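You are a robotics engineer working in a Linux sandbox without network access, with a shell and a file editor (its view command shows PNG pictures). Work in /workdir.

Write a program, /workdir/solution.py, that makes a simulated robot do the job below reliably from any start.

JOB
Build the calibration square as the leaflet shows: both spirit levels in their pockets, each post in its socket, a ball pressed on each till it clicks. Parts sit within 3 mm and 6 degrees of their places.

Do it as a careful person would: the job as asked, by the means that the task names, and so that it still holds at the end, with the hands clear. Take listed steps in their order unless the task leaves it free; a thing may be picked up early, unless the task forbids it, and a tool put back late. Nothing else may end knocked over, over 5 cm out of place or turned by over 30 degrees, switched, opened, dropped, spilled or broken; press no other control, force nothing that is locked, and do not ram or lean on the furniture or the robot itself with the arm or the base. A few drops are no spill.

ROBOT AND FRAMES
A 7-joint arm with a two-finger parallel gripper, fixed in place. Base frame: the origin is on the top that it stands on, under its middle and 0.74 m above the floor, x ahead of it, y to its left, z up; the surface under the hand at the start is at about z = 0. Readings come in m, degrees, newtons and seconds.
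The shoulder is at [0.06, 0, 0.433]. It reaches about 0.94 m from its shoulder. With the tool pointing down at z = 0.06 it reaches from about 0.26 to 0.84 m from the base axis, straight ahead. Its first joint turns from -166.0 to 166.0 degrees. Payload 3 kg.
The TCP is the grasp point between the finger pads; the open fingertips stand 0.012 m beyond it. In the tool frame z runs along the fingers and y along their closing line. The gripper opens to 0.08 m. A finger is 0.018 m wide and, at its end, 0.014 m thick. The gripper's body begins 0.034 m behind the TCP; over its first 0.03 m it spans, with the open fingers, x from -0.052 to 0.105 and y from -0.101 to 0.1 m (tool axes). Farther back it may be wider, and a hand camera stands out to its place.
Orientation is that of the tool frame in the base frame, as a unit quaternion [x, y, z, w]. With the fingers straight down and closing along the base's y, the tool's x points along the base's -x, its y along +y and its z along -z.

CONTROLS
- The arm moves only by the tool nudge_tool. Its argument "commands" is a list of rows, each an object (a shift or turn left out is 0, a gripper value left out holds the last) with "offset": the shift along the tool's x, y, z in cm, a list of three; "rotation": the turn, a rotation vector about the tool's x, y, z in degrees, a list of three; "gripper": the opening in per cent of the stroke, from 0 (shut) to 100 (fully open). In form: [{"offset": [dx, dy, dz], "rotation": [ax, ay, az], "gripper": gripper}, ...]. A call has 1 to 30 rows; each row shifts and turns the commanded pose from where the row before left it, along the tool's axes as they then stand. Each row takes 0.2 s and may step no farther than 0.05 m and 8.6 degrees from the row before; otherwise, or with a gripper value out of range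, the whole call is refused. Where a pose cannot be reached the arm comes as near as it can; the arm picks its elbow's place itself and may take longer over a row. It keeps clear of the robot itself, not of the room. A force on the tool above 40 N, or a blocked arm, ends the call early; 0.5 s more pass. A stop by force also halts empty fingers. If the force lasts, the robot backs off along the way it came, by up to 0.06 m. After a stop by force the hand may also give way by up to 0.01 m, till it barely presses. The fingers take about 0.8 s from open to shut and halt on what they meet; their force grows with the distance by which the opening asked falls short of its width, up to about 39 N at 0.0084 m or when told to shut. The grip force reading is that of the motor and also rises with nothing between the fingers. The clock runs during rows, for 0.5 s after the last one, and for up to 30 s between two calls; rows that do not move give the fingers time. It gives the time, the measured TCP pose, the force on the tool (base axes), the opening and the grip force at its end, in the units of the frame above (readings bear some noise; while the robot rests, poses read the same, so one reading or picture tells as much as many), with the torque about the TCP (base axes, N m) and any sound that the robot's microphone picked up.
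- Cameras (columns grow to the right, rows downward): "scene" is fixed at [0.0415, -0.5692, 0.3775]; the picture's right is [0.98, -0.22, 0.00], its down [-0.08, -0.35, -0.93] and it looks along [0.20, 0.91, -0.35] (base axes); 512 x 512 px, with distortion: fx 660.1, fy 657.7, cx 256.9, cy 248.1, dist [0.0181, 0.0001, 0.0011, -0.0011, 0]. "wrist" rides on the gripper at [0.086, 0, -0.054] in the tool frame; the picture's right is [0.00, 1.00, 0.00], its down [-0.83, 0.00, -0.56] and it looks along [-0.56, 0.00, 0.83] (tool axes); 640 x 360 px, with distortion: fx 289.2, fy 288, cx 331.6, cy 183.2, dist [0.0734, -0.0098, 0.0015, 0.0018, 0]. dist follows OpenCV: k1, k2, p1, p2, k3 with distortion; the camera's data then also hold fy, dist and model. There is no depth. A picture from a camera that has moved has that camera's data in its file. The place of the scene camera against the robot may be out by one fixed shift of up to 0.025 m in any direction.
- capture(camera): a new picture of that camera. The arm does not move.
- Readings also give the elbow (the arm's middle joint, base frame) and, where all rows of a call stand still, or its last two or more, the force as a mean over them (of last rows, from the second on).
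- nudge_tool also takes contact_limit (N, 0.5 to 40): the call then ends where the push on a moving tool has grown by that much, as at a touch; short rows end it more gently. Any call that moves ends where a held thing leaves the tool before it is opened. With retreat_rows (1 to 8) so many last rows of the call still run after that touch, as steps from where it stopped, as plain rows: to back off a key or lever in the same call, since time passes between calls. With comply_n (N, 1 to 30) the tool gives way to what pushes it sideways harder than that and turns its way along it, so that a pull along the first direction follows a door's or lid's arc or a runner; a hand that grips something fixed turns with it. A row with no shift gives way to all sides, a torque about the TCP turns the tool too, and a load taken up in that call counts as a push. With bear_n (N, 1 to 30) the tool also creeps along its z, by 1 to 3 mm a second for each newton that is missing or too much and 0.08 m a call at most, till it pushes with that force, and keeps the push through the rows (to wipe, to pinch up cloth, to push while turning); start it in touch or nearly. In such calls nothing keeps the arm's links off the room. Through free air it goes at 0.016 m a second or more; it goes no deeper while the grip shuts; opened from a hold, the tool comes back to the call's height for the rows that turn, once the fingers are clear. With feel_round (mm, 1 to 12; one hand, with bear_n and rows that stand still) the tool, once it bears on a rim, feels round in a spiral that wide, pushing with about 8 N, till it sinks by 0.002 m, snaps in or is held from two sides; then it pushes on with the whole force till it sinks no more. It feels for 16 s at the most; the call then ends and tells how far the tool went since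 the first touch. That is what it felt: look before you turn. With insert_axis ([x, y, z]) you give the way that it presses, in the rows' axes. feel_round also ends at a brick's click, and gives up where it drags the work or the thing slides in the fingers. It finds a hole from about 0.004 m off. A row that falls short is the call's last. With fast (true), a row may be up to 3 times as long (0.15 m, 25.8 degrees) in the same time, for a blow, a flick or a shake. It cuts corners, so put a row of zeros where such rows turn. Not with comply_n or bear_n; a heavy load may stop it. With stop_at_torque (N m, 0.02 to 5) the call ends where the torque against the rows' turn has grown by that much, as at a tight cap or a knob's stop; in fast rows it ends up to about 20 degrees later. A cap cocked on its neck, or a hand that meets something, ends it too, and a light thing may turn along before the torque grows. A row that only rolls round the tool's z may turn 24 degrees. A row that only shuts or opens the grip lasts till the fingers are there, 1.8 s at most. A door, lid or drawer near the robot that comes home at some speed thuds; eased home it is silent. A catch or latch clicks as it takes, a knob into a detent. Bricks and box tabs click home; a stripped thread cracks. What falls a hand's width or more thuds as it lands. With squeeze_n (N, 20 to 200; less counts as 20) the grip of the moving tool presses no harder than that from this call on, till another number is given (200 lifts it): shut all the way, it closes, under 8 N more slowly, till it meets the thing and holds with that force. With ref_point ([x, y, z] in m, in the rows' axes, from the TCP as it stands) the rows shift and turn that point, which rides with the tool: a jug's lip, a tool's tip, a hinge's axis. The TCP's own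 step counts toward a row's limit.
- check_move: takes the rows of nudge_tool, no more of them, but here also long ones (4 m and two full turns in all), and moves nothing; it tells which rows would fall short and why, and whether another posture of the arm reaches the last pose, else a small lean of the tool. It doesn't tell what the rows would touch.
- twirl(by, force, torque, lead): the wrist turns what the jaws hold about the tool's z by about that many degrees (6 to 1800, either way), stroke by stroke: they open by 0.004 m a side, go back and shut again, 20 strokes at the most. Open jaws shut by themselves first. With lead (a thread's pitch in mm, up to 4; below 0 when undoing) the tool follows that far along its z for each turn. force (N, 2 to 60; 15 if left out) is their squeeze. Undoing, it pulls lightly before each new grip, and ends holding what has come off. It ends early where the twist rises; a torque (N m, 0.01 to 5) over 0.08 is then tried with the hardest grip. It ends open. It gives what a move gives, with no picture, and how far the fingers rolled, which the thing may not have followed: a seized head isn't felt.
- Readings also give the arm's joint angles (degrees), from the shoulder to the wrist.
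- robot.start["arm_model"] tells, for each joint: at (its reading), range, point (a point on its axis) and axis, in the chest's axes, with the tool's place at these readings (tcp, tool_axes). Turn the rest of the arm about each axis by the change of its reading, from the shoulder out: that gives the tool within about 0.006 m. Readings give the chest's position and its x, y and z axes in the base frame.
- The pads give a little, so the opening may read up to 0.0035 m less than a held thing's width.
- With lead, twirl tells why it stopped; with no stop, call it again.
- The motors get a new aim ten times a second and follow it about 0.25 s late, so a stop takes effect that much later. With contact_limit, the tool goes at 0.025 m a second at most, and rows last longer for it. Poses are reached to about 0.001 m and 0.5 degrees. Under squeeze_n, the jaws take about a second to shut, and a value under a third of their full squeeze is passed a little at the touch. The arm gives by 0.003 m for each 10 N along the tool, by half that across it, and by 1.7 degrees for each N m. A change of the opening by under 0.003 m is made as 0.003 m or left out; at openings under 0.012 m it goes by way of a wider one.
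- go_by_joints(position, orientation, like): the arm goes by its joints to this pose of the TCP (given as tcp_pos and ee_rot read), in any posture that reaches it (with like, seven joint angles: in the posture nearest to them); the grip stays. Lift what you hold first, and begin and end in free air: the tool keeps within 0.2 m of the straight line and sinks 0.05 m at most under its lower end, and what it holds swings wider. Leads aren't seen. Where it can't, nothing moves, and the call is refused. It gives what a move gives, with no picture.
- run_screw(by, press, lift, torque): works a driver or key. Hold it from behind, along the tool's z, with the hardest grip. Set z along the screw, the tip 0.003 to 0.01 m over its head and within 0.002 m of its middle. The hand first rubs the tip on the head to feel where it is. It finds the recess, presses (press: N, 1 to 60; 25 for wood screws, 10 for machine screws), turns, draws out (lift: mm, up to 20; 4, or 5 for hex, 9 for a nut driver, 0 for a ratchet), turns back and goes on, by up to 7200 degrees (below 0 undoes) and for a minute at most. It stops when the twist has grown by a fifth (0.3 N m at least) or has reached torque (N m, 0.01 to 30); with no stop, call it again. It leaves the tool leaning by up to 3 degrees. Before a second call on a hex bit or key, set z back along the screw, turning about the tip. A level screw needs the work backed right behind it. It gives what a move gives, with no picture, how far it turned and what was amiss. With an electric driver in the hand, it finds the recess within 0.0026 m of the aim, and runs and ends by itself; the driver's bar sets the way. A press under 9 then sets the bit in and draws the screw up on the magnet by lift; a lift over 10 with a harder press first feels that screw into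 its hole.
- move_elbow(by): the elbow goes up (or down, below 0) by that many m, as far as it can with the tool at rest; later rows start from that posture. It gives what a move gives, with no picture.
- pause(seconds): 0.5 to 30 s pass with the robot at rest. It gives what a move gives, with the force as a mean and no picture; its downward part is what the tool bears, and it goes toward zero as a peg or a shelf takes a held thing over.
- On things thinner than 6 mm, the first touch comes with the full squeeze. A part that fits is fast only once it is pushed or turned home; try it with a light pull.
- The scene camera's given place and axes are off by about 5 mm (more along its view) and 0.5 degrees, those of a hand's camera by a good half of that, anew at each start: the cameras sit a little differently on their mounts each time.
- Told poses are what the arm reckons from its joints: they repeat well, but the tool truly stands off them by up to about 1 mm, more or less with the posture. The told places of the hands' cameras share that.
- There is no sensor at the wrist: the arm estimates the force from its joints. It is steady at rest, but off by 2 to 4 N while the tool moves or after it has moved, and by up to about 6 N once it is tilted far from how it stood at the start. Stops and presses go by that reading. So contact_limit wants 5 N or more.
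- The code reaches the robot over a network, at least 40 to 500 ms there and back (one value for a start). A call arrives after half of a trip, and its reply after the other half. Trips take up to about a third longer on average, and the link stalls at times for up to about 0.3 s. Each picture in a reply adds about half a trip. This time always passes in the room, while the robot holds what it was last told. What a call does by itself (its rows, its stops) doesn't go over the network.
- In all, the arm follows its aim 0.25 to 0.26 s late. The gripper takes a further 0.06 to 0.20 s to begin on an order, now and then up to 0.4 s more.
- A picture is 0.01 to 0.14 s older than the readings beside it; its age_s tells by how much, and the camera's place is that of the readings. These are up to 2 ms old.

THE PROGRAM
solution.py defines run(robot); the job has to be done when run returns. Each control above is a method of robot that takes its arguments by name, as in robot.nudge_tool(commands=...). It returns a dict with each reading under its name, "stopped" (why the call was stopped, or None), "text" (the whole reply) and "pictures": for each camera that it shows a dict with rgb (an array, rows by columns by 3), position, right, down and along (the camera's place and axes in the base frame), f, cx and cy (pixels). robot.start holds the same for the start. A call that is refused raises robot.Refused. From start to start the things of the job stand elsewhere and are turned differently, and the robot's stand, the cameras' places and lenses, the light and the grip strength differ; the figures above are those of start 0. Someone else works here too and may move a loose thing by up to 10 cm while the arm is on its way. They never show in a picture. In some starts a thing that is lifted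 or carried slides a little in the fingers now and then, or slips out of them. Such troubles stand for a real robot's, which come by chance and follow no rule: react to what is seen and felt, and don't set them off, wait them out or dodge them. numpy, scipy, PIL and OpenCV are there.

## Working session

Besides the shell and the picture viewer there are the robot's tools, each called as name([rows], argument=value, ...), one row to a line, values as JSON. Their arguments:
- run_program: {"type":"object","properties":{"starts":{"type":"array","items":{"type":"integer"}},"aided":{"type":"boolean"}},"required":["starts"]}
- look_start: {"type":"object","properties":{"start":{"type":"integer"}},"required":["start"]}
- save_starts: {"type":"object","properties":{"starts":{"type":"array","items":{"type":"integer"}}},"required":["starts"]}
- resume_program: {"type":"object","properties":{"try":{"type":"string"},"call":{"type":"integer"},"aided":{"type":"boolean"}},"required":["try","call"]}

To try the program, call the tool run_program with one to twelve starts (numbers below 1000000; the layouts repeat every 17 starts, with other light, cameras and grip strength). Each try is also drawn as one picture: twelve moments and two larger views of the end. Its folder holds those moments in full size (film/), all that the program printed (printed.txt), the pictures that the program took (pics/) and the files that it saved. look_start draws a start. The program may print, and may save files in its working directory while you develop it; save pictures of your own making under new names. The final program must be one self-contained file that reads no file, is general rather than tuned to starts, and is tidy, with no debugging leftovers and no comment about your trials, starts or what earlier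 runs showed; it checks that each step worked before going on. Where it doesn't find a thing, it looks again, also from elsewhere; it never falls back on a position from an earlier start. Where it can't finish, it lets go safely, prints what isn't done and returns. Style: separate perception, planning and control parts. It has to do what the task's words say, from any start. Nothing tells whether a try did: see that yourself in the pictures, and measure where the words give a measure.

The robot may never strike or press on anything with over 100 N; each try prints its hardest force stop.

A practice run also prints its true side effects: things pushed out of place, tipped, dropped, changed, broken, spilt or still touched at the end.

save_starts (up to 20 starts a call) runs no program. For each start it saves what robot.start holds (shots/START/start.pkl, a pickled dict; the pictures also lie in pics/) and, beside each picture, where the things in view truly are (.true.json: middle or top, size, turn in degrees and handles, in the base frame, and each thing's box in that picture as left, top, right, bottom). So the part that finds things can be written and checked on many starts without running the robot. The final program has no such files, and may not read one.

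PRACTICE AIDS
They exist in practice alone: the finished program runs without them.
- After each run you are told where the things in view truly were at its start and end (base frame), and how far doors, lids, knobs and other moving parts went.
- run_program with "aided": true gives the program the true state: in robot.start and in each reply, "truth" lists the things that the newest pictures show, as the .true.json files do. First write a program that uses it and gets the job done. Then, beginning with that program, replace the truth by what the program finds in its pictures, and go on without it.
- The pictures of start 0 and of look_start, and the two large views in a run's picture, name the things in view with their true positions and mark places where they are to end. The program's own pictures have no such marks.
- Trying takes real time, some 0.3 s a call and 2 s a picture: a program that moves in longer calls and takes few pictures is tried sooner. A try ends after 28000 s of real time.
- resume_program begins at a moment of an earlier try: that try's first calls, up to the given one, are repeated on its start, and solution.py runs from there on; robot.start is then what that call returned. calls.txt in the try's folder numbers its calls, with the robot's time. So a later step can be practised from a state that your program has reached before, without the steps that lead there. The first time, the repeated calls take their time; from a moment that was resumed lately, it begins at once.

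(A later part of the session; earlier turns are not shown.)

```bash
cd /workdir/dev; cat src/44_grasping.py src/50_control.py
```

```text
# ----- How to take a part and put it down -----

TILTS = np.radians([0, 8, -8, 15, -15, 20, -20, 25, -25, 30, -30, 36, 42, 47])
STEEPEST_PUT = np.radians(48)
JAW_ROOM, TIGHT_JAW_ROOM = 0.004, 0.002
ENTRY_ROOM = 0.008
HOVER = 0.11
LEVEL_DROP = 0.0025
BATCHES = (0, 0.5, 1.2, 2.5, 4, 99)

# A tool pose at which the fingers shut on a part or let it go, the part's pose between them, and how far they open.
Grasp = namedtuple("Grasp", "tool seat opening doubt")


@dataclass
class Approach:
    """The tool's way to a grasp: from its hover, down along `rise`, and last straight down by `lift`."""
    cost: float
    tool: np.ndarray
    opening: float
    hold: Hold
    lift: float
    rise: np.ndarray
    joints: np.ndarray
    place: Place = None

    def stop(self, share):
        """The tool's pose on that way: 0 is just clear of the grasp, 1 is the hover."""
        return shifted(self.tool, self.lift * UP + share * self.rise)


def grip_lines(part):
    """Where a part can be gripped: a point, the heading of the closing line, and how much less sure that is than the best."""
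    T, all_round = part.pose, np.radians(np.arange(0, 180, 15))
    if part.kind == "level":
        lines = [(apply(T, x * EX), k, (x / 0.013) ** 2) for k in (1, 2) for x in (0, -0.007, 0.007, -0.013, 0.013)] + [(T[:3, 3], 0, 1.0)]
        return [(point, np.arctan2(T[1, k], T[0, k]), doubt) for point, k, doubt in lines if abs(T[2, k]) < 0.45]
    across = np.arctan2(T[0, 2], -T[1, 2])
    if part.kind == "ball":
        return [(T[:3, 3], across + turn, 2 * abs(np.sin(turn) * np.sin(lean_of(T)))) for turn in all_round]
    return [(apply(T, (POST_LENGTH[part.colour] - below) * UP), across + turn, doubt)
            for turn in (all_round if abs(T[2, 2]) > 0.99 else [0]) for below, doubt in ((0.014, 0.0), (0.006, 0.3), (0.0, 1.0))]


def grasps(part):
    """The ways to grip a part with the fingertips just off what it lies on. A level on the table may be gripped askew; it turns into line."""
    floor, level = part.bottom_at(part.pose), part.kind == "level"
    skews = np.radians([0, -14, 14, -26, 26] if level and floor < BALL_BOARD_TOP / 2 else [0])
    options = product(grip_lines(part), (-1, 1), TILTS, skews, (0.002, 0.0052)[:1 + level])
    for (point, heading, doubt), side, tilt, skew, keep in options:
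        tool = tool_pose(point, heading + skew + side * np.pi / 2, tilt)
        tool[2, 3] = max(point[2], floor + keep + FINGERTIP * np.cos(tilt) + 0.009 * abs(np.sin(tilt)))
        seat = pose(point, skew * UP) @ shifted(part.pose, -point)
        width = Hold(part, inverse(tool) @ seat).width / np.cos(skew) + 0.022 * abs(np.tan(skew))
        yield Grasp(tool, seat, width + 2 * JAW_ROOM, doubt + 6 * abs(skew))
        if not skew:
            yield Grasp(tool, seat, width + 2 * TIGHT_JAW_ROOM, doubt + 1.5)


def slant_cost(tools):
    """Grows as the fingers leave the vertical, the more so with the camera low or with one finger low."""
    ahead, aside = np.arcsin(np.clip(tools[..., 2, 0], -1, 1)), np.arcsin(np.clip(tools[..., 2, 1], -1, 1))
    return (ahead / np.radians(np.where(ahead > 0, 34, 25))) ** 2 + (aside / np.radians(15)) ** 2


def crowding(boxes, paths, solids, least, enough):
    """A cost for each path of poses that grows as the boxes on it near a solid; without end under `least`."""
    moving = boxes.at(paths.reshape(-1, 4, 4))
    gaps = np.array([lowest(moving) * enough / 0.002] + [clearance(moving, solid) for solid in solids])
    gaps = gaps.reshape(len(gaps), *paths.shape[:2]).min(2)
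    too_near = (gaps < least).any(0) | (lowest(moving).reshape(paths.shape[:2]).min(1) < least)
    return np.where(too_near, np.inf, (np.maximum(0, 1 - gaps / enough) ** 2).sum(0))


def rate_paths(world, part, tools, seats, shifts, opening):
    """The cost of carrying each tool pose, and the part at its seat there, through its shifts; and the joints at the last."""
    solids = [STAND, world.wall] + [thing.body.at(thing.pose) for thing in world.things if thing.pose is not None and thing is not part]
    paths, carried = (shifted(np.repeat(poses[:, None], shifts.shape[1], 1), shifts) for poses in (tools, seats))
    marks = np.unique([0, shifts.shape[1] * 2 // 3, shifts.shape[1] - 1])
    joints, reached = (values.reshape(len(tools), len(marks), -1) for values in solve_joints(paths[:, marks].reshape(-1, 4, 4)))
    smooth = np.abs(np.diff(joints, axis=1)).max((1, 2), initial=0) < 0.7
    costs = np.where(reached.all((1, 2)) & smooth, posture_cost(joints).max(1), np.inf)
    checks = [lambda k: 2.0 * crowding(PALM, paths[k], solids, 0.003, 0.025),
              lambda k: 1.5 * crowding(finger_boxes(opening), paths[k], solids, 0.0005, 0.008),
              lambda k: np.where(arm_clearance(joints[k].reshape(-1, 7), world.solids(part)).reshape(k.sum(), -1).min(1) < 0.012, np.inf, 0)]
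    if shifts.shape[1] > 3:
        checks.append(lambda k: crowding(part.body, carried[k, 3:], solids, 0.0, 0.008))
    for check in checks:
        free = np.isfinite(costs)
        if free.any():
            costs[free] += check(free)
    return costs, joints[:, -1]


def approaches(world, part, options, lift, avoided):
    """The free ways to these grasps, the cheapest first: back along the fingers, straight up, or up toward mid reach."""
    tools, seats, openings, doubts = map(np.array, zip(*options))
    costs = doubts + slant_cost(tools)
    costs += occluders(world, part).hide(apply(seats[0], part.body.poses[0, :3, 3]), (tools @ CAMERA_IN_TOOL)[:, :3, 3] + 0.03 * UP)
    for failed in avoided:
        costs += 3.0 * (np.linalg.norm((tools - failed)[:, :3] * (1, 1, 1, 20), axis=(1, 2)) < 0.5)
    out = (tools[:, :3, 3] - SHOULDER) * (1, 1, 0)
    rises = (-tools[:, :3, 2], np.tile(UP, (len(tools), 1)), unit(UP + 0.6 * unit(0.5 * unit(out) - out)))
    shares, ways = np.array([0, 0, 0, 0.15, 0.3, 0.5, 0.75, 1])[:, None], []
    for opening in np.unique(openings.round(3)):
        k = np.flatnonzero(openings.round(3) == opening)
        k = k[np.isfinite(rate_paths(world, part, tools[k], seats[k], np.zeros((len(k), 1, 3)), opening)[0])]
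        for extra, rise in zip((0.0, 0.2, 0.4), rises) if len(k) else ():
            shifts = np.array([0, 0.5, 1, 1, 1, 1, 1, 1])[:, None] * lift * UP + shares * HOVER * rise[k, None]
            path_costs, joints = rate_paths(world, part, tools[k], seats[k], shifts, opening)
            ways += [Approach(costs[i] + cost + extra, tools[i], opening, Hold(part, inverse(tools[i]) @ seats[i]), lift, HOVER * rise[i], posture)
                     for i, cost, posture in zip(k, path_costs, joints) if np.isfinite(cost)]
    return sorted(ways, key=lambda way: way.cost)


def ways_to_take(world, part, avoided):
    """Yields ever less likely ways to take a part, in batches, each with the least that the batch can cost."""
    options = list(grasps(part))
    if options:
        tools = np.array([grasp.tool for grasp in options])
        least = np.array([grasp.doubt for grasp in options]) + slant_cost(tools)
        least[clearance(PALM.at(tools), part.body.at(part.pose)) < 0.004] = np.inf
        in_hole = part.kind == "post" and lean_of(part.pose) < np.radians(20)
        lift = ENTRY_ROOM + (SPIGOT if in_hole else PIN if part.pose[2, 3] > BAR_TOP + 0.006 else 0)
        for low, high in zip(BATCHES, BATCHES[1:]):
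            batch = [grasp for grasp, cost in zip(options, least) if low <= cost < high]
            yield approaches(world, part, batch, lift, avoided) if batch else []


def way_to_put(world, hold, place, avoided, limit=np.inf):
    """The cheapest way to bring a held part into a place, if there is one that costs less than `limit`."""
    pocket = hold.part.kind == "level" and place.holder is not None
    seat = shifted(place.pose, pocket * LEVEL_DROP * UP)
    seats = [displaced(seat, np.append(np.zeros(3), yaw * UP)) for yaw in np.radians(np.arange(0, 360, 180 if pocket else 15))]
    options = [Grasp(seat @ inverse(hold.offset), seat, hold.width + 2 * TIGHT_JAW_ROOM + 0.003, 0.0) for seat in seats]
    if -options[0].tool[2, 2] < np.cos(STEEPEST_PUT) or slant_cost(options[0].tool) >= limit:
        return None
    ways = approaches(world, hold.part, options, ENTRY_ROOM + place.depth, avoided)
    return replace(ways[0], place=place) if ways and ways[0].cost < limit else None


def free_spots(world, count=3):
    """Roomy places among the things on the table, at a good reach."""
    known = np.array([thing.middle[:2] for thing in world.things if thing.pose is not None] + [(0, 0)], np.float32)
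    points = ground_grid(world.frame.pose[:3, 3], 0.5, 0.02, 0.0).reshape(-1, 3)
    points = points[[cv2.pointPolygonTest(cv2.convexHull(known), tuple(point[:2]), False) > 0 for point in points]]
    merit = (np.minimum(world.solids().distance(points), 0.09) + 0.5 * np.minimum(world.tall_solids().distance(points + 0.1 * UP), 0.2)
             - 0.2 * np.abs(np.linalg.norm((points - SHOULDER)[:, :2], axis=1) - 0.55))
    spots = []
    while len(points) and len(spots) < count:
        spots.append(points[merit.argmax()])
        apart = np.linalg.norm(points - spots[-1], axis=1) > 0.08
        points, merit = points[apart], merit[apart]
    return spots


def stopovers(world, hold, spots):
    """Places where a held part can be set down to be gripped anew, each with the cost of what is then left to do."""
    part, options = hold.part, []
    if part.kind == "post" and world.post_board.pose is not None:
        holes = [Place("a hole of the board", [], world.post_board, pose((x, 0, POST_BOARD_TOP)), SPIGOT) for x in BOARD_STATIONS]
        options += [(0.0, hole) for hole in holes if world.solids(world.post_board, part).distance(hole.pose[None, :3, 3])[0] > 0.01]
    for tilt in TILTS:
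        T = tool_pose((0, 0, 0), 0, tilt) @ hold.offset
        T[:3, 3] = 0
        if {"ball": True, "post": abs(T[2, 2]) < 0.15, "level": np.abs(T[2, 1:3]).max() > 0.93}[part.kind]:
            T[2, 3] = 0.001 - part.bottom_at(T)
            options += [(6 * lean_of(T), Place("a free spot on the table", [], None, shifted(T, spot), 0.0)) for spot in spots]
    return sorted(options, key=lambda option: option[0])


def way_to_stopover(world, hold, spots, avoided, limit=np.inf):
    """The cheapest way to set a held part down, if there is one that costs less than `limit`."""
    best = None
    for left_to_do, place in stopovers(world, hold, spots):
        way = way_to_put(world, hold, place, avoided, limit - left_to_do)
        if way is not None:
            best = replace(way, cost=way.cost + left_to_do)
            limit = best.cost
    return best


def plan_pick(world, place, avoided):
    """The way to take a part that brings it to the place at the least cost; to a stopover if none leads there."""
    loose = [part for part in place.parts if part.pose is not None and part.place is None]
    best, least, distinct = None, np.inf, {}

    def weigh(ways, onward):
        nonlocal best, least
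        for way in ways:
            put = onward(way.hold, least - way.cost) if way.cost < least else None
            if put is not None:
                best, least = way, way.cost + put.cost

    for bound, batches in zip(BATCHES[1:], zip_longest(*(ways_to_take(world, part, avoided) for part in loose), fillvalue=[])):
        fresh = {}
        for way in sorted(sum(batches, []), key=lambda way: way.cost):
            key = tuple(np.round(np.append(way.hold.offset[:3, 3] / 0.001, way.hold.offset[:3, 2] / 0.04)))
            if key not in distinct or way.cost < distinct[key].cost:
                distinct[key] = fresh[key] = way
        weigh(fresh.values(), lambda hold, limit: way_to_put(world, hold, place, avoided, limit))
        if least < bound + 1:
            break
    if best is None:
        spots = free_spots(world)
        weigh(sorted(distinct.values(), key=lambda way: way.cost), lambda hold, limit: way_to_stopover(world, hold, spots, avoided, limit))
    return best


# =============================================================================================
# Control
# =============================================================================================

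class Setback(Exception):
    """A step did not work out; the job looks at how things stand and tries again."""


class Mismatch(Setback):
    """Things have been seen to lie otherwise than planned; the job only has to plan anew."""


class Arm:
    """The robot's controls in terms of tool poses in the base frame."""

    MAX_ROWS = 30

    def __init__(self, robot):
        self.robot = robot
        self.reply = robot.start
        self.aim = self.tool
        self.camera = Camera()
        self.clicks = 0

    @property
    def tool(self):
        return pose(self.reply["tcp_pos"], Rotation.from_quat(self.reply["ee_rot"]).as_rotvec())

    @property
    def joints(self):
        return np.radians(self.reply["joint angles"])

    @property
    def opening(self):
        return self.reply["grip_width"]

    @property
    def force(self):
        return np.array(self.reply.get("mean force", self.reply["ft_force"]))

    def _send(self, control, **arguments):
        """Makes one call; tells whether it ran to its end."""
        try:
            self.reply = getattr(self.robot, control)(**arguments)
        except self.robot.Refused as refusal:
            raise Setback(f"the robot refused: {refusal}") from None
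        self.clicks += sum(line.startswith("heard") and ("snap" in line or "click" in line) for line in self.reply["text"].splitlines())
        return not self.reply["stopped"] and "out of reach" not in self.reply["text"]

    def look(self):
        """A new view. It also tells where the tool is, more finely than the readings; later moves count from there."""
        view = self.camera.view(self.robot.capture(camera="wrist")["pictures"]["wrist"], self.opening)
        self.aim = view.tool
        return view

    def follow(self, route, goal):
        """Goes by the joints through the postures of a route, in short legs, and ends at the pose `goal`."""
        stops = [self.joints]
        for posture in route:
            legs = int(np.ceil(np.max(np.abs(posture - stops[-1]) / np.radians([45, 35, 60, 45, 90, 60, 200]))))
            if np.abs(posture - stops[-1]).max() > np.radians(1):
                stops += list(np.linspace(stops[-1], posture, legs + 1)[1:])
        tools = [link_frames(posture)[-1] for posture in stops[1:-1]] + [goal]
        for posture, tool in zip(stops[1:] or stops, tools):
            arrived = self._send("go_by_joints", position=tool[:3, 3].tolist(), like=np.degrees(posture).tolist(),
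                                 orientation=Rotation.from_matrix(tool[:3, :3]).as_quat().tolist())
            self.aim = tool if arrived else self.tool
            if not arrived:
                raise Setback(f"the arm stopped on its way: {self.reply['stopped']}")

    def _rows(self, goals, step):
        rows = []
        for start, goal in zip([self.aim, *goals], goals):
            turn, shift = turn_between(start, goal), goal[:3, 3] - start[:3, 3]
            count = int(max(1, np.ceil(np.linalg.norm(shift) / step), np.ceil(np.linalg.norm(turn) / np.radians(5))))
            rows += [{"offset": (100 * shift / count @ (start @ pose(turn=turn * k / count))[:3, :3]).tolist(),
                      "rotation": np.degrees(turn / count).tolist()} for k in range(count)]
        return rows

    def can_slide(self, *goals):
        return "would fall short: row" not in self.robot.check_move(commands=self._rows(goals, 0.015)[:self.MAX_ROWS])["text"]

    def slide(self, *goals, step=0.015, touch=None):
        """Moves the tool along straight lines, `step` per row; tells whether it got through untouched."""
        rows, limit = self._rows(goals, step), {} if touch is None else {"contact_limit": touch}
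        for first in range(0, len(rows), self.MAX_ROWS):
            if not self._send("nudge_tool", commands=rows[first:first + self.MAX_ROWS], **limit):
                self.aim = self.tool
                return False
        self.aim = goals[-1]
        return True

    def feel_round(self):
        """Bears down lightly and feels round in a spiral till the held part sinks into its hole."""
        self.slide(shifted(self.aim, -0.001 * UP))
        self._send("nudge_tool", commands=[{}] * 5, bear_n=4, feel_round=3, insert_axis=(-UP @ self.aim[:3, :3]).tolist())
        self.aim = self.tool

    def grip(self, opening):
        self._send("nudge_tool", commands=[{"gripper": 100 * min(opening / STROKE, 1)}])
```

```bash
cd /workdir/dev; cat src/52_hand.py src/60_job.py; cat logwrap.py ed.py st.py
```

```text
class Hand:
    """Takes parts and puts them in, steering by the wrist camera. Each step raises a Setback if it did not work."""

    NEAR = 0.25
    TOUCH, BUMP, HARDEST_PRESS = 6.0, 10.0, 34.0
    HOPS = 0.0015 * np.array([(1, 0), (-1, 0), (0, 1), (0, -1), (1, 1), (1, -1), (-1, 1), (-1, -1), (2, 0), (-2, 0)])
    SAFE_HEIGHT = 0.2

    def __init__(self, arm, world):
        self.arm, self.world = arm, world
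        self.way = None

    def travel(self, joints, tool):
        route = plan_route(self.arm.joints, joints, hand_boxes(self.world, self.arm.opening), obstacles(self.world))
        if route is None:
            raise Setback("there is no free route")
        self.arm.follow(route, tool)

    def rise(self):
        """Goes up to where the hand is over all parts, wherever they may be."""
        if self.arm.tool[2, 3] < self.SAFE_HEIGHT - 0.01:
            joints = raised_posture(self.arm.joints, self.SAFE_HEIGHT)
            self.travel(joints, link_frames(joints)[-1])

    def look(self):
        """A view past the held part, whose seat in the fingers is measured anew."""
        self.check_hold()
        view, hold = self.arm.look(), self.world.hold
        if hold is not None:
            fit = fit_hold(view, hold)
            hold.offset = fit.pose if fit.support > 0.3 else hold.offset
        return view.past(hold)

    def check_hold(self):
        hold = self.world.hold
        if hold is not None and self.arm.opening < hold.width / 2:
            hold.part.last_seen, self.world.hold = self.arm.tool[:3, 3], None
            raise Setback(f"the {hold.part.name} slipped out of the fingers")

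    def _expect(self, things, view):
        """Sees that these things are still where they were."""
        gone = [thing for thing in things if is_gone(self.world, thing, view)]
        for thing in gone:
            if thing.place is None:
                thing.forget()
        if gone:
            raise Setback(f"the {gone[0].name} is no longer where it was")

    def _arrive(self, way):
        """Goes to the hover of a way, and sees there that the loose things round it have not been moved."""
        self.travel(way.joints, way.stop(1))
        self.way, view = way, self.look()
        loose = [thing for thing in self.world.things if thing.pose is not None and thing.place is None and thing is not self.world.leaflet]
        self._expect([thing for thing in loose if np.linalg.norm(thing.middle - way.tool[:3, 3]) < 0.2], view)
        if not self.arm.can_slide(way.stop(0), way.tool):
            raise Setback("the arm cannot go down here")
        return view

    def _lower(self, *goals):
        if not self.arm.slide(*goals, touch=self.BUMP):
            raise Setback("the hand met something on its way down")

    def _follow(self, thing, views):
        """Tracks a thing; gives the motion that carries its old pose into the new one."""
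        before, fit = thing.pose, track(self.world, thing, views)
        if fit.support < 0.25:
            if thing.place is None:
                thing.forget()
            raise Setback(f"the {thing.name} is not where it seemed to be")
        thing.pose = fit.pose
        if thing is self.world.frame:
            self.world.settle()
        return fit.pose @ inverse(before)

    def _steer(self, tool):
        """Moves the end of the present way, as long as its plan still holds."""
        if gap_between(tool, self.way.tool) > 0.007 or np.linalg.norm(turn_between(tool, self.way.tool)) > np.radians(8):
            raise Mismatch("things lie otherwise than planned")
        self.way = replace(self.way, tool=tool)

    def take(self, way):
        arm, part = self.arm, way.hold.part
        arm.grip(way.opening)
        views = [self._arrive(way)]
        self._steer(self._follow(part, views) @ self.way.tool)
        self._lower(self.way.stop(self.NEAR))
        views.append(self.look())
        self._expect([part], views[-1])
        self._steer(self._follow(part, views) @ self.way.tool)
        if not lies_as_thought(self.world, part, views):
            raise Mismatch(f"the {part.name} is turned otherwise than it seemed")
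        self._lower(self.way.stop(0), self.way.tool)
        views.append(self.look())
        self._steer(self._follow(part, views) @ self.way.tool)
        miss = (inverse(arm.aim) @ self.way.tool)[:3, 3]
        if abs(miss[1]) > 0.0006:
            self._lower(arm.aim @ pose(miss[1] * EY))
        offset = inverse(arm.aim) @ self.way.tool @ way.hold.offset
        arm.grip(0)
        if not -0.004 < arm.opening - way.hold.width < 0.003:
            part.forget()
            raise Setback(f"the fingers did not shut on the {part.name}")
        part.pose, self.world.hold = None, Hold(part, offset)
        self.back_off()
        self.look()

    def put(self, way):
        place, hold, part = way.place, self.world.hold, way.hold.part
        seat = inverse(place.pose) @ way.tool @ way.hold.offset
        views = [self._arrive(way)]
        for share in (self.NEAR, 0, None):
            if place.holder is not None:
                self._expect([place.holder], views[-1])
                self._follow(place.holder, views)
            self._steer(place.pose @ seat @ inverse(hold.offset))
            if share is not None:
                self._lower(self.way.stop(share))
                views.append(self.look())
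        self._insert(part, place)
        self.arm.grip(way.opening)
        part.pose, self.world.hold = place.pose @ seat, None
        if part in place.parts:
            part.pose, part.place = place.pose, place
        self.back_off()
        if part.place is place and sits_at(self.world, part, place, self.look()) is False:
            raise Setback(f"the {part.name} does not seem to sit right")

    def _insert(self, part, place):
        """Lowers the held part till it stands, feeling for the hole if it stands too high; a ball is then pressed onto its pin."""
        arm, seat, clicks = self.arm, self.way.tool, self.arm.clicks
        bottom = shifted(seat, -0.002 * UP if place.depth > 0.005 else 0)

        def sunk():
            self.check_hold()
            return arm.tool[2, 3] - seat[2, 3] < max(0.002, 0.6 * place.depth)

        arm.slide(bottom, step=0.002, touch=self.TOUCH)
        if part.kind == "ball" and place.depth:
            first_touch, ahead = arm.aim, flat_pose(0, 0, 0, yaw_of(seat))[:3, :2]
            for hop in self.HOPS:
                if sunk():
                    break
                over = shifted(first_touch, ahead @ hop + 0.003 * UP)
                arm.slide(shifted(arm.aim, 0.003 * UP), over, step=0.002)
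                arm.slide(shifted(over, (bottom - over)[2, 3] * UP), step=0.002, touch=self.TOUCH)
        elif place.depth and not sunk():
            arm.feel_round()
        if not sunk():
            raise Setback(f"the {part.name} did not go in")
        if part.kind == "ball" and place.depth:
            self._press(clicks)

    def _press(self, clicks_before):
        """Presses straight down, a little harder each time, till it clicks. The arm gives twice as much along the tool as across."""
        arm = self.arm
        axes = arm.aim[:3, :3]
        push = -0.002 * axes @ ((0.5, 0.5, 1) * (UP @ axes))
        for _ in range(10):
            if arm.clicks > clicks_before or arm.force[2] > self.HARDEST_PRESS or not arm.slide(shifted(arm.aim, push)):
                break
        if arm.clicks == clicks_before:
            raise Setback("the ball did not click")

    def back_off(self):
        """Goes back along the present way to its hover, with the fingers open unless they hold a part."""
        way, self.way, arm = self.way, None, self.arm
        if way is not None:
            if self.world.hold is None and arm.opening < way.opening - 0.003:
                arm.grip(way.opening)
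            rise = way.stop(0)[2, 3] - arm.aim[2, 3]
            arm.slide(*([shifted(arm.aim, rise * UP)] if rise > 0 else []), way.stop(1), step=0.008)
        self.check_hold()


# =============================================================================================
# The job
# =============================================================================================

class Job:
    """Looks the table over, fills the places in the leaflet's order, and checks the work."""

    LOOKS_A_ROUND, ROUNDS = 3, 6
    TRIES_A_PLACE = 10

    def __init__(self, robot):
        self.arm, self.world = Arm(robot), World()
        self.hand = Hand(self.arm, self.world)
        self.avoided = []
        self.tries = dict.fromkeys(self.world.places, 0)

    @contextmanager
    def noting_setbacks(self, doing):
        try:
            yield
        except Setback as setback:
            print(f"{doing}: {setback}.")

    def survey(self):
        """Looks all round from high up, then from wherever that tells most."""
        views, tools = [self.arm.look()], panorama(self.arm.tool)
        self.arm.slide(shifted(self.arm.aim, (tools[0] - self.arm.aim)[:3, 3]), step=0.04)
        for tool, joints, reached in zip(tools, *solve_joints(np.array(tools))):
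            with self.noting_setbacks("Looking round"):
                if reached:
                    self.arm.follow([joints], tool)
                    views.append(self.arm.look())
        update_world(self.world, views, calibrate=True)
        self.search([], self.world.things, views)

    def search(self, hints, wanted, survey_views=None):
        """Looks from one new place after another, near the hints first, till the wanted things and those just lost are found."""
        world, arm, surveying = self.world, self.arm, survey_views is not None
        if world.hold is None and arm.opening < STROKE - 0.005:
            arm.grip(STROKE)
        views = survey_views or [arm.look().past(world.hold)]
        for done in range(self.ROUNDS):
            lost = [thing for thing in world.missing if thing in wanted or thing.last_seen is not None]
            if done > surveying and not lost:
                break
            where = hints + [thing.last_seen for thing in lost if thing.last_seen is not None]
            for lookout in plan_looks(world, views, where if done < self.ROUNDS // 2 else [], arm.joints, self.LOOKS_A_ROUND):
                with self.noting_setbacks("Looking round"):
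                    self.hand.travel(lookout.joints, lookout.tool)
                    views.append(self.hand.look())
            update_world(world, views, calibrate=surveying)
        for thing in world.things:
            thing.last_seen = None

    def open_places(self):
        """The places that are still to fill and whose holders stand ready, in their order."""
        return [place for place in self.world.places if place.occupant is None and place.ready and self.tries[place] < self.TRIES_A_PLACE]

    def work_at(self, place):
        """Brings a part to the place, or a step nearer to it."""
        world = self.world
        if world.hold is None:
            way = plan_pick(world, place, self.avoided)
            if way is None:
                self.tries[place] += self.TRIES_A_PLACE // 3
                raise Setback("no part for it is in reach")
            self.attempt(self.hand.take, way)
        way = way_to_put(world, world.hold, place, self.avoided) if world.hold.part in place.parts else None
        if way is not None:
            self.attempt(self.hand.put, way)
        else:
            self.set_down()
            self.search([self.arm.tool[:3, 3]], [])

    def set_down(self):
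        way = way_to_stopover(self.world, self.world.hold, free_spots(self.world), self.avoided)
        if way is None:
            raise Setback("there is nowhere to put the part")
        self.attempt(self.hand.put, way)

    def attempt(self, step, way):
        """Takes a step along a way; a way that fails is shunned from then on."""
        try:
            step(way)
        except Setback as setback:
            if not isinstance(setback, Mismatch):
                self.avoided.append(way.tool)
            raise

    def build(self):
        while self.open_places():
            place = self.open_places()[0]
            self.tries[place] += 1
            try:
                self.work_at(place)
            except Setback as setback:
                print(f"At {place.name}: {setback}.")
                self.recover(place, setback)

    def recover(self, place, setback):
        """Backs off and, unless all is plain, looks how things stand."""
        spot = self.arm.tool[:3, 3]
        with self.noting_setbacks("Backing off"):
            self.hand.back_off()
            if isinstance(setback, Mismatch):
                return
            self.hand.rise()
        self.search([spot], place.parts + [place.holder])

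    def let_go(self):
        """Sets down whatever is still in the hand, and takes the hand away."""
        for _ in range(3):
            with self.noting_setbacks("Letting go"):
                self.hand.back_off()
                if self.world.hold is not None:
                    self.set_down()
                self.hand.rise()
                return

    def run(self):
        self.survey()
        while self.open_places():
            self.build()
            self.search([place.occupant.middle for place in self.world.places if place.occupant and place.ready], [])
        self.let_go()
        for place in self.world.places:
            if place.occupant is None or not place.ready:
                print(f"Not done: {place.name}.")


def run(robot):
    Job(robot).run()
import pickle, time, traceback
class Logged:
    def __init__(s,r): s._r=r; s.start=r.start; s.Refused=r.Refused; s.log=[('start',{},r.start)]
    def __getattr__(s,n):
        f=getattr(s._r,n)
        def call(**k):
            try: r=f(**k)
            except s.Refused as e:
                s.log.append((n,k,{'refused':str(e)})); raise
            s.log.append((n,k,r))
            if len(s.log)>MAXCALLS: raise RuntimeError('too many calls')
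            return r
        return call
MAXCALLS=620
TRACE=[]
def tr(*a): TRACE.append('%4d '%(len(LOG.log)-1)+' '.join(map(str,a)))
def mm(v): return np.round(np.asarray(v)*1e3,1)
def dg(v): return np.round(np.degrees(v),1)
def spy(owner,name,after):
    f=owner[name] if isinstance(owner,dict) else getattr(owner,name)
    def g(*a,**k):
        t=time.process_time()
        try: r=f(*a,**k)
        except Setback as e: tr(name,'SETBACK',e); raise
        o=after(r,*a,**k)
        if o: tr(name,o,'' if time.process_time()-t<2 else '(%.0fs)'%(time.process_time()-t))
        return r
    if isinstance(owner,dict): owner[name]=g
    else: setattr(owner,name,g)
def dway(w): return 'None' if w is None else '%s c%.1f at %s yaw %d tilt %d open %d rise %d -> %s'%(w.hold.part.name,w.cost,w.tool[:3,3].round(3),dg(yaw_of(w.tool)),dg(np.arcsin(w.tool[2,0])),w.opening*1e3,dg(np.arccos(min(1,w.rise[2]/HOVER))),w.place and w.place.name)
G=globals()
spy(G,'track',lambda r,w,t,v:'%s n%d sup %.2f seen %.2f d %s turn %s'%(t.name,len(v),r.support,r.seen,mm((r.pose-t.pose)[:3,3]),dg(turn_between(t.pose,r.pose))))
spy(G,'fit_hold',lambda r,v,h:'sup %.2f seen %.2f d %s turn %s'%(r.support,r.seen,mm((r.pose-h.offset)[:3,3]),dg(h.offset[:3,:3]@turn_between(h.offset,r.pose))))
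spy(G,'update_world',lambda r,w,v,**k:'%d views missing %s'%(len(v),[t.name for t in w.missing]))
spy(G,'is_gone',lambda r,w,t,v:r and t.name)
spy(G,'sits_at',lambda r,w,p,pl,v:r is not True and r is not np.True_ and '%s %s'%(pl.name,r))
spy(Arm,'feel_round',lambda r,s:str(s.reply['stopped'])[:90])
spy(G,'plan_pick',lambda r,*a:dway(r))
spy(Hand,'take',lambda r,s,w:'done width %.1f'%(s.arm.opening*1e3))
spy(Hand,'put',lambda r,s,w:'done '+dway(w))
spy(Hand,'_insert',lambda r,s,p,pl:'off %s F %s'%(mm((s.arm.tool-s.way.tool)[:3,3]),s.arm.force))
_run=run
def run(robot):
    global LOG
    L=LOG=Logged(robot); t=time.time()
    try: _run(L)
    except Exception: print(traceback.format_exc()[-900:])
    finally:
        for n,k,r in L.log:
            for p in r.get('pictures',{}).values(): p['rgb']=cv2.imencode('.png',p['rgb'])[1]
        pickle.dump(L.log,open('log.pkl','wb')); open('trace.txt','w').write('\n'.join(TRACE)+'\n')
        print('real %.0f s cpu %.0f s calls %d'%(time.time()-t,time.process_time(),len(L.log)))
import re
def sub(f,old,new):
    p='/workdir/dev/src/'+f+'.py'; s=open(p).read()
    assert s.count(old)==1,(f,s.count(old),old[:60])
    open(p,'w').write(s.replace(old,new))
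def func(f,name,new,indent=''):
    """replace a def (or class) by name"""
    p='/workdir/dev/src/'+f+'.py'; L=open(p).read().split('\n')
    k=[i for i,l in enumerate(L) if re.match(indent+r'(def|class) '+name+r'\b',l)]; assert len(k)==1,(f,name,k)
    a=k[0]; b=a+1
    while b<len(L) and (not L[b].strip() or len(L[b])-len(L[b].lstrip())>len(indent)): b+=1
    while not L[b-1].strip(): b-=1
    if not new:
        while b<len(L)-1 and not L[b].strip(): b+=1
    L[a:b]=new.strip('\n').split('\n') if new else []
    open(p,'w').write('\n'.join(L))
def meth(f,name,new): func(f,name,new,'    ')
# state(run,call): the try's own world at that call, as a World of the present source; also joints and the latest views
from lib import *
import replay as _r, io, contextlib
np.set_printoptions(precision=4,suppress=True,linewidth=160)
def state(run,call):
    f=f'/tmp/st_{run}_{call}.pkl'
    if not os.path.exists(f):
        with contextlib.redirect_stdout(io.StringIO()): G,J,V,L=_r.replay(run,call)
        w=J.world; h=w.hold
        pickle.dump(dict(poses=[t.pose for t in w.things],places=[t.place and w.places.index(t.place) for t in w.things],hold=h and (w.things.index(h.part),h.offset),joints=J.arm.joints,opening=J.arm.opening,mount=J.arm.camera.mount,avoided=J.avoided),open(f,'wb'))
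    d=pickle.load(open(f,'rb')); W=World()
    for t,T,p in zip(W.things,d['poses'],d['places']): t.pose=T; t.place=None if p is None else W.places[p]
    if W.leaflet.pose is not None: W.wall=wall_behind(W.leaflet.pose)
    if d['hold']: W.hold=Hold(W.things[d['hold'][0]],d['hold'][1])
    return W,d
def views_of(run,d):
    V,m=load(run); m[:]=d['mount']; return {r['call']:v for v,r in zip(V,cam.views(run))}
def desc(w): return 'None' if w is None else 'c%.1f at %s yaw %d t%d o%d r%d j%s'%(w.cost,w.tool[:3,3].round(3),np.degrees(yaw_of(w.tool)),round(np.degrees(np.arcsin(w.tool[2,0]))),w.opening*1e3,np.degrees(np.arccos(min(1,w.rise[2]/HOVER))),np.degrees(w.joints).round())
```

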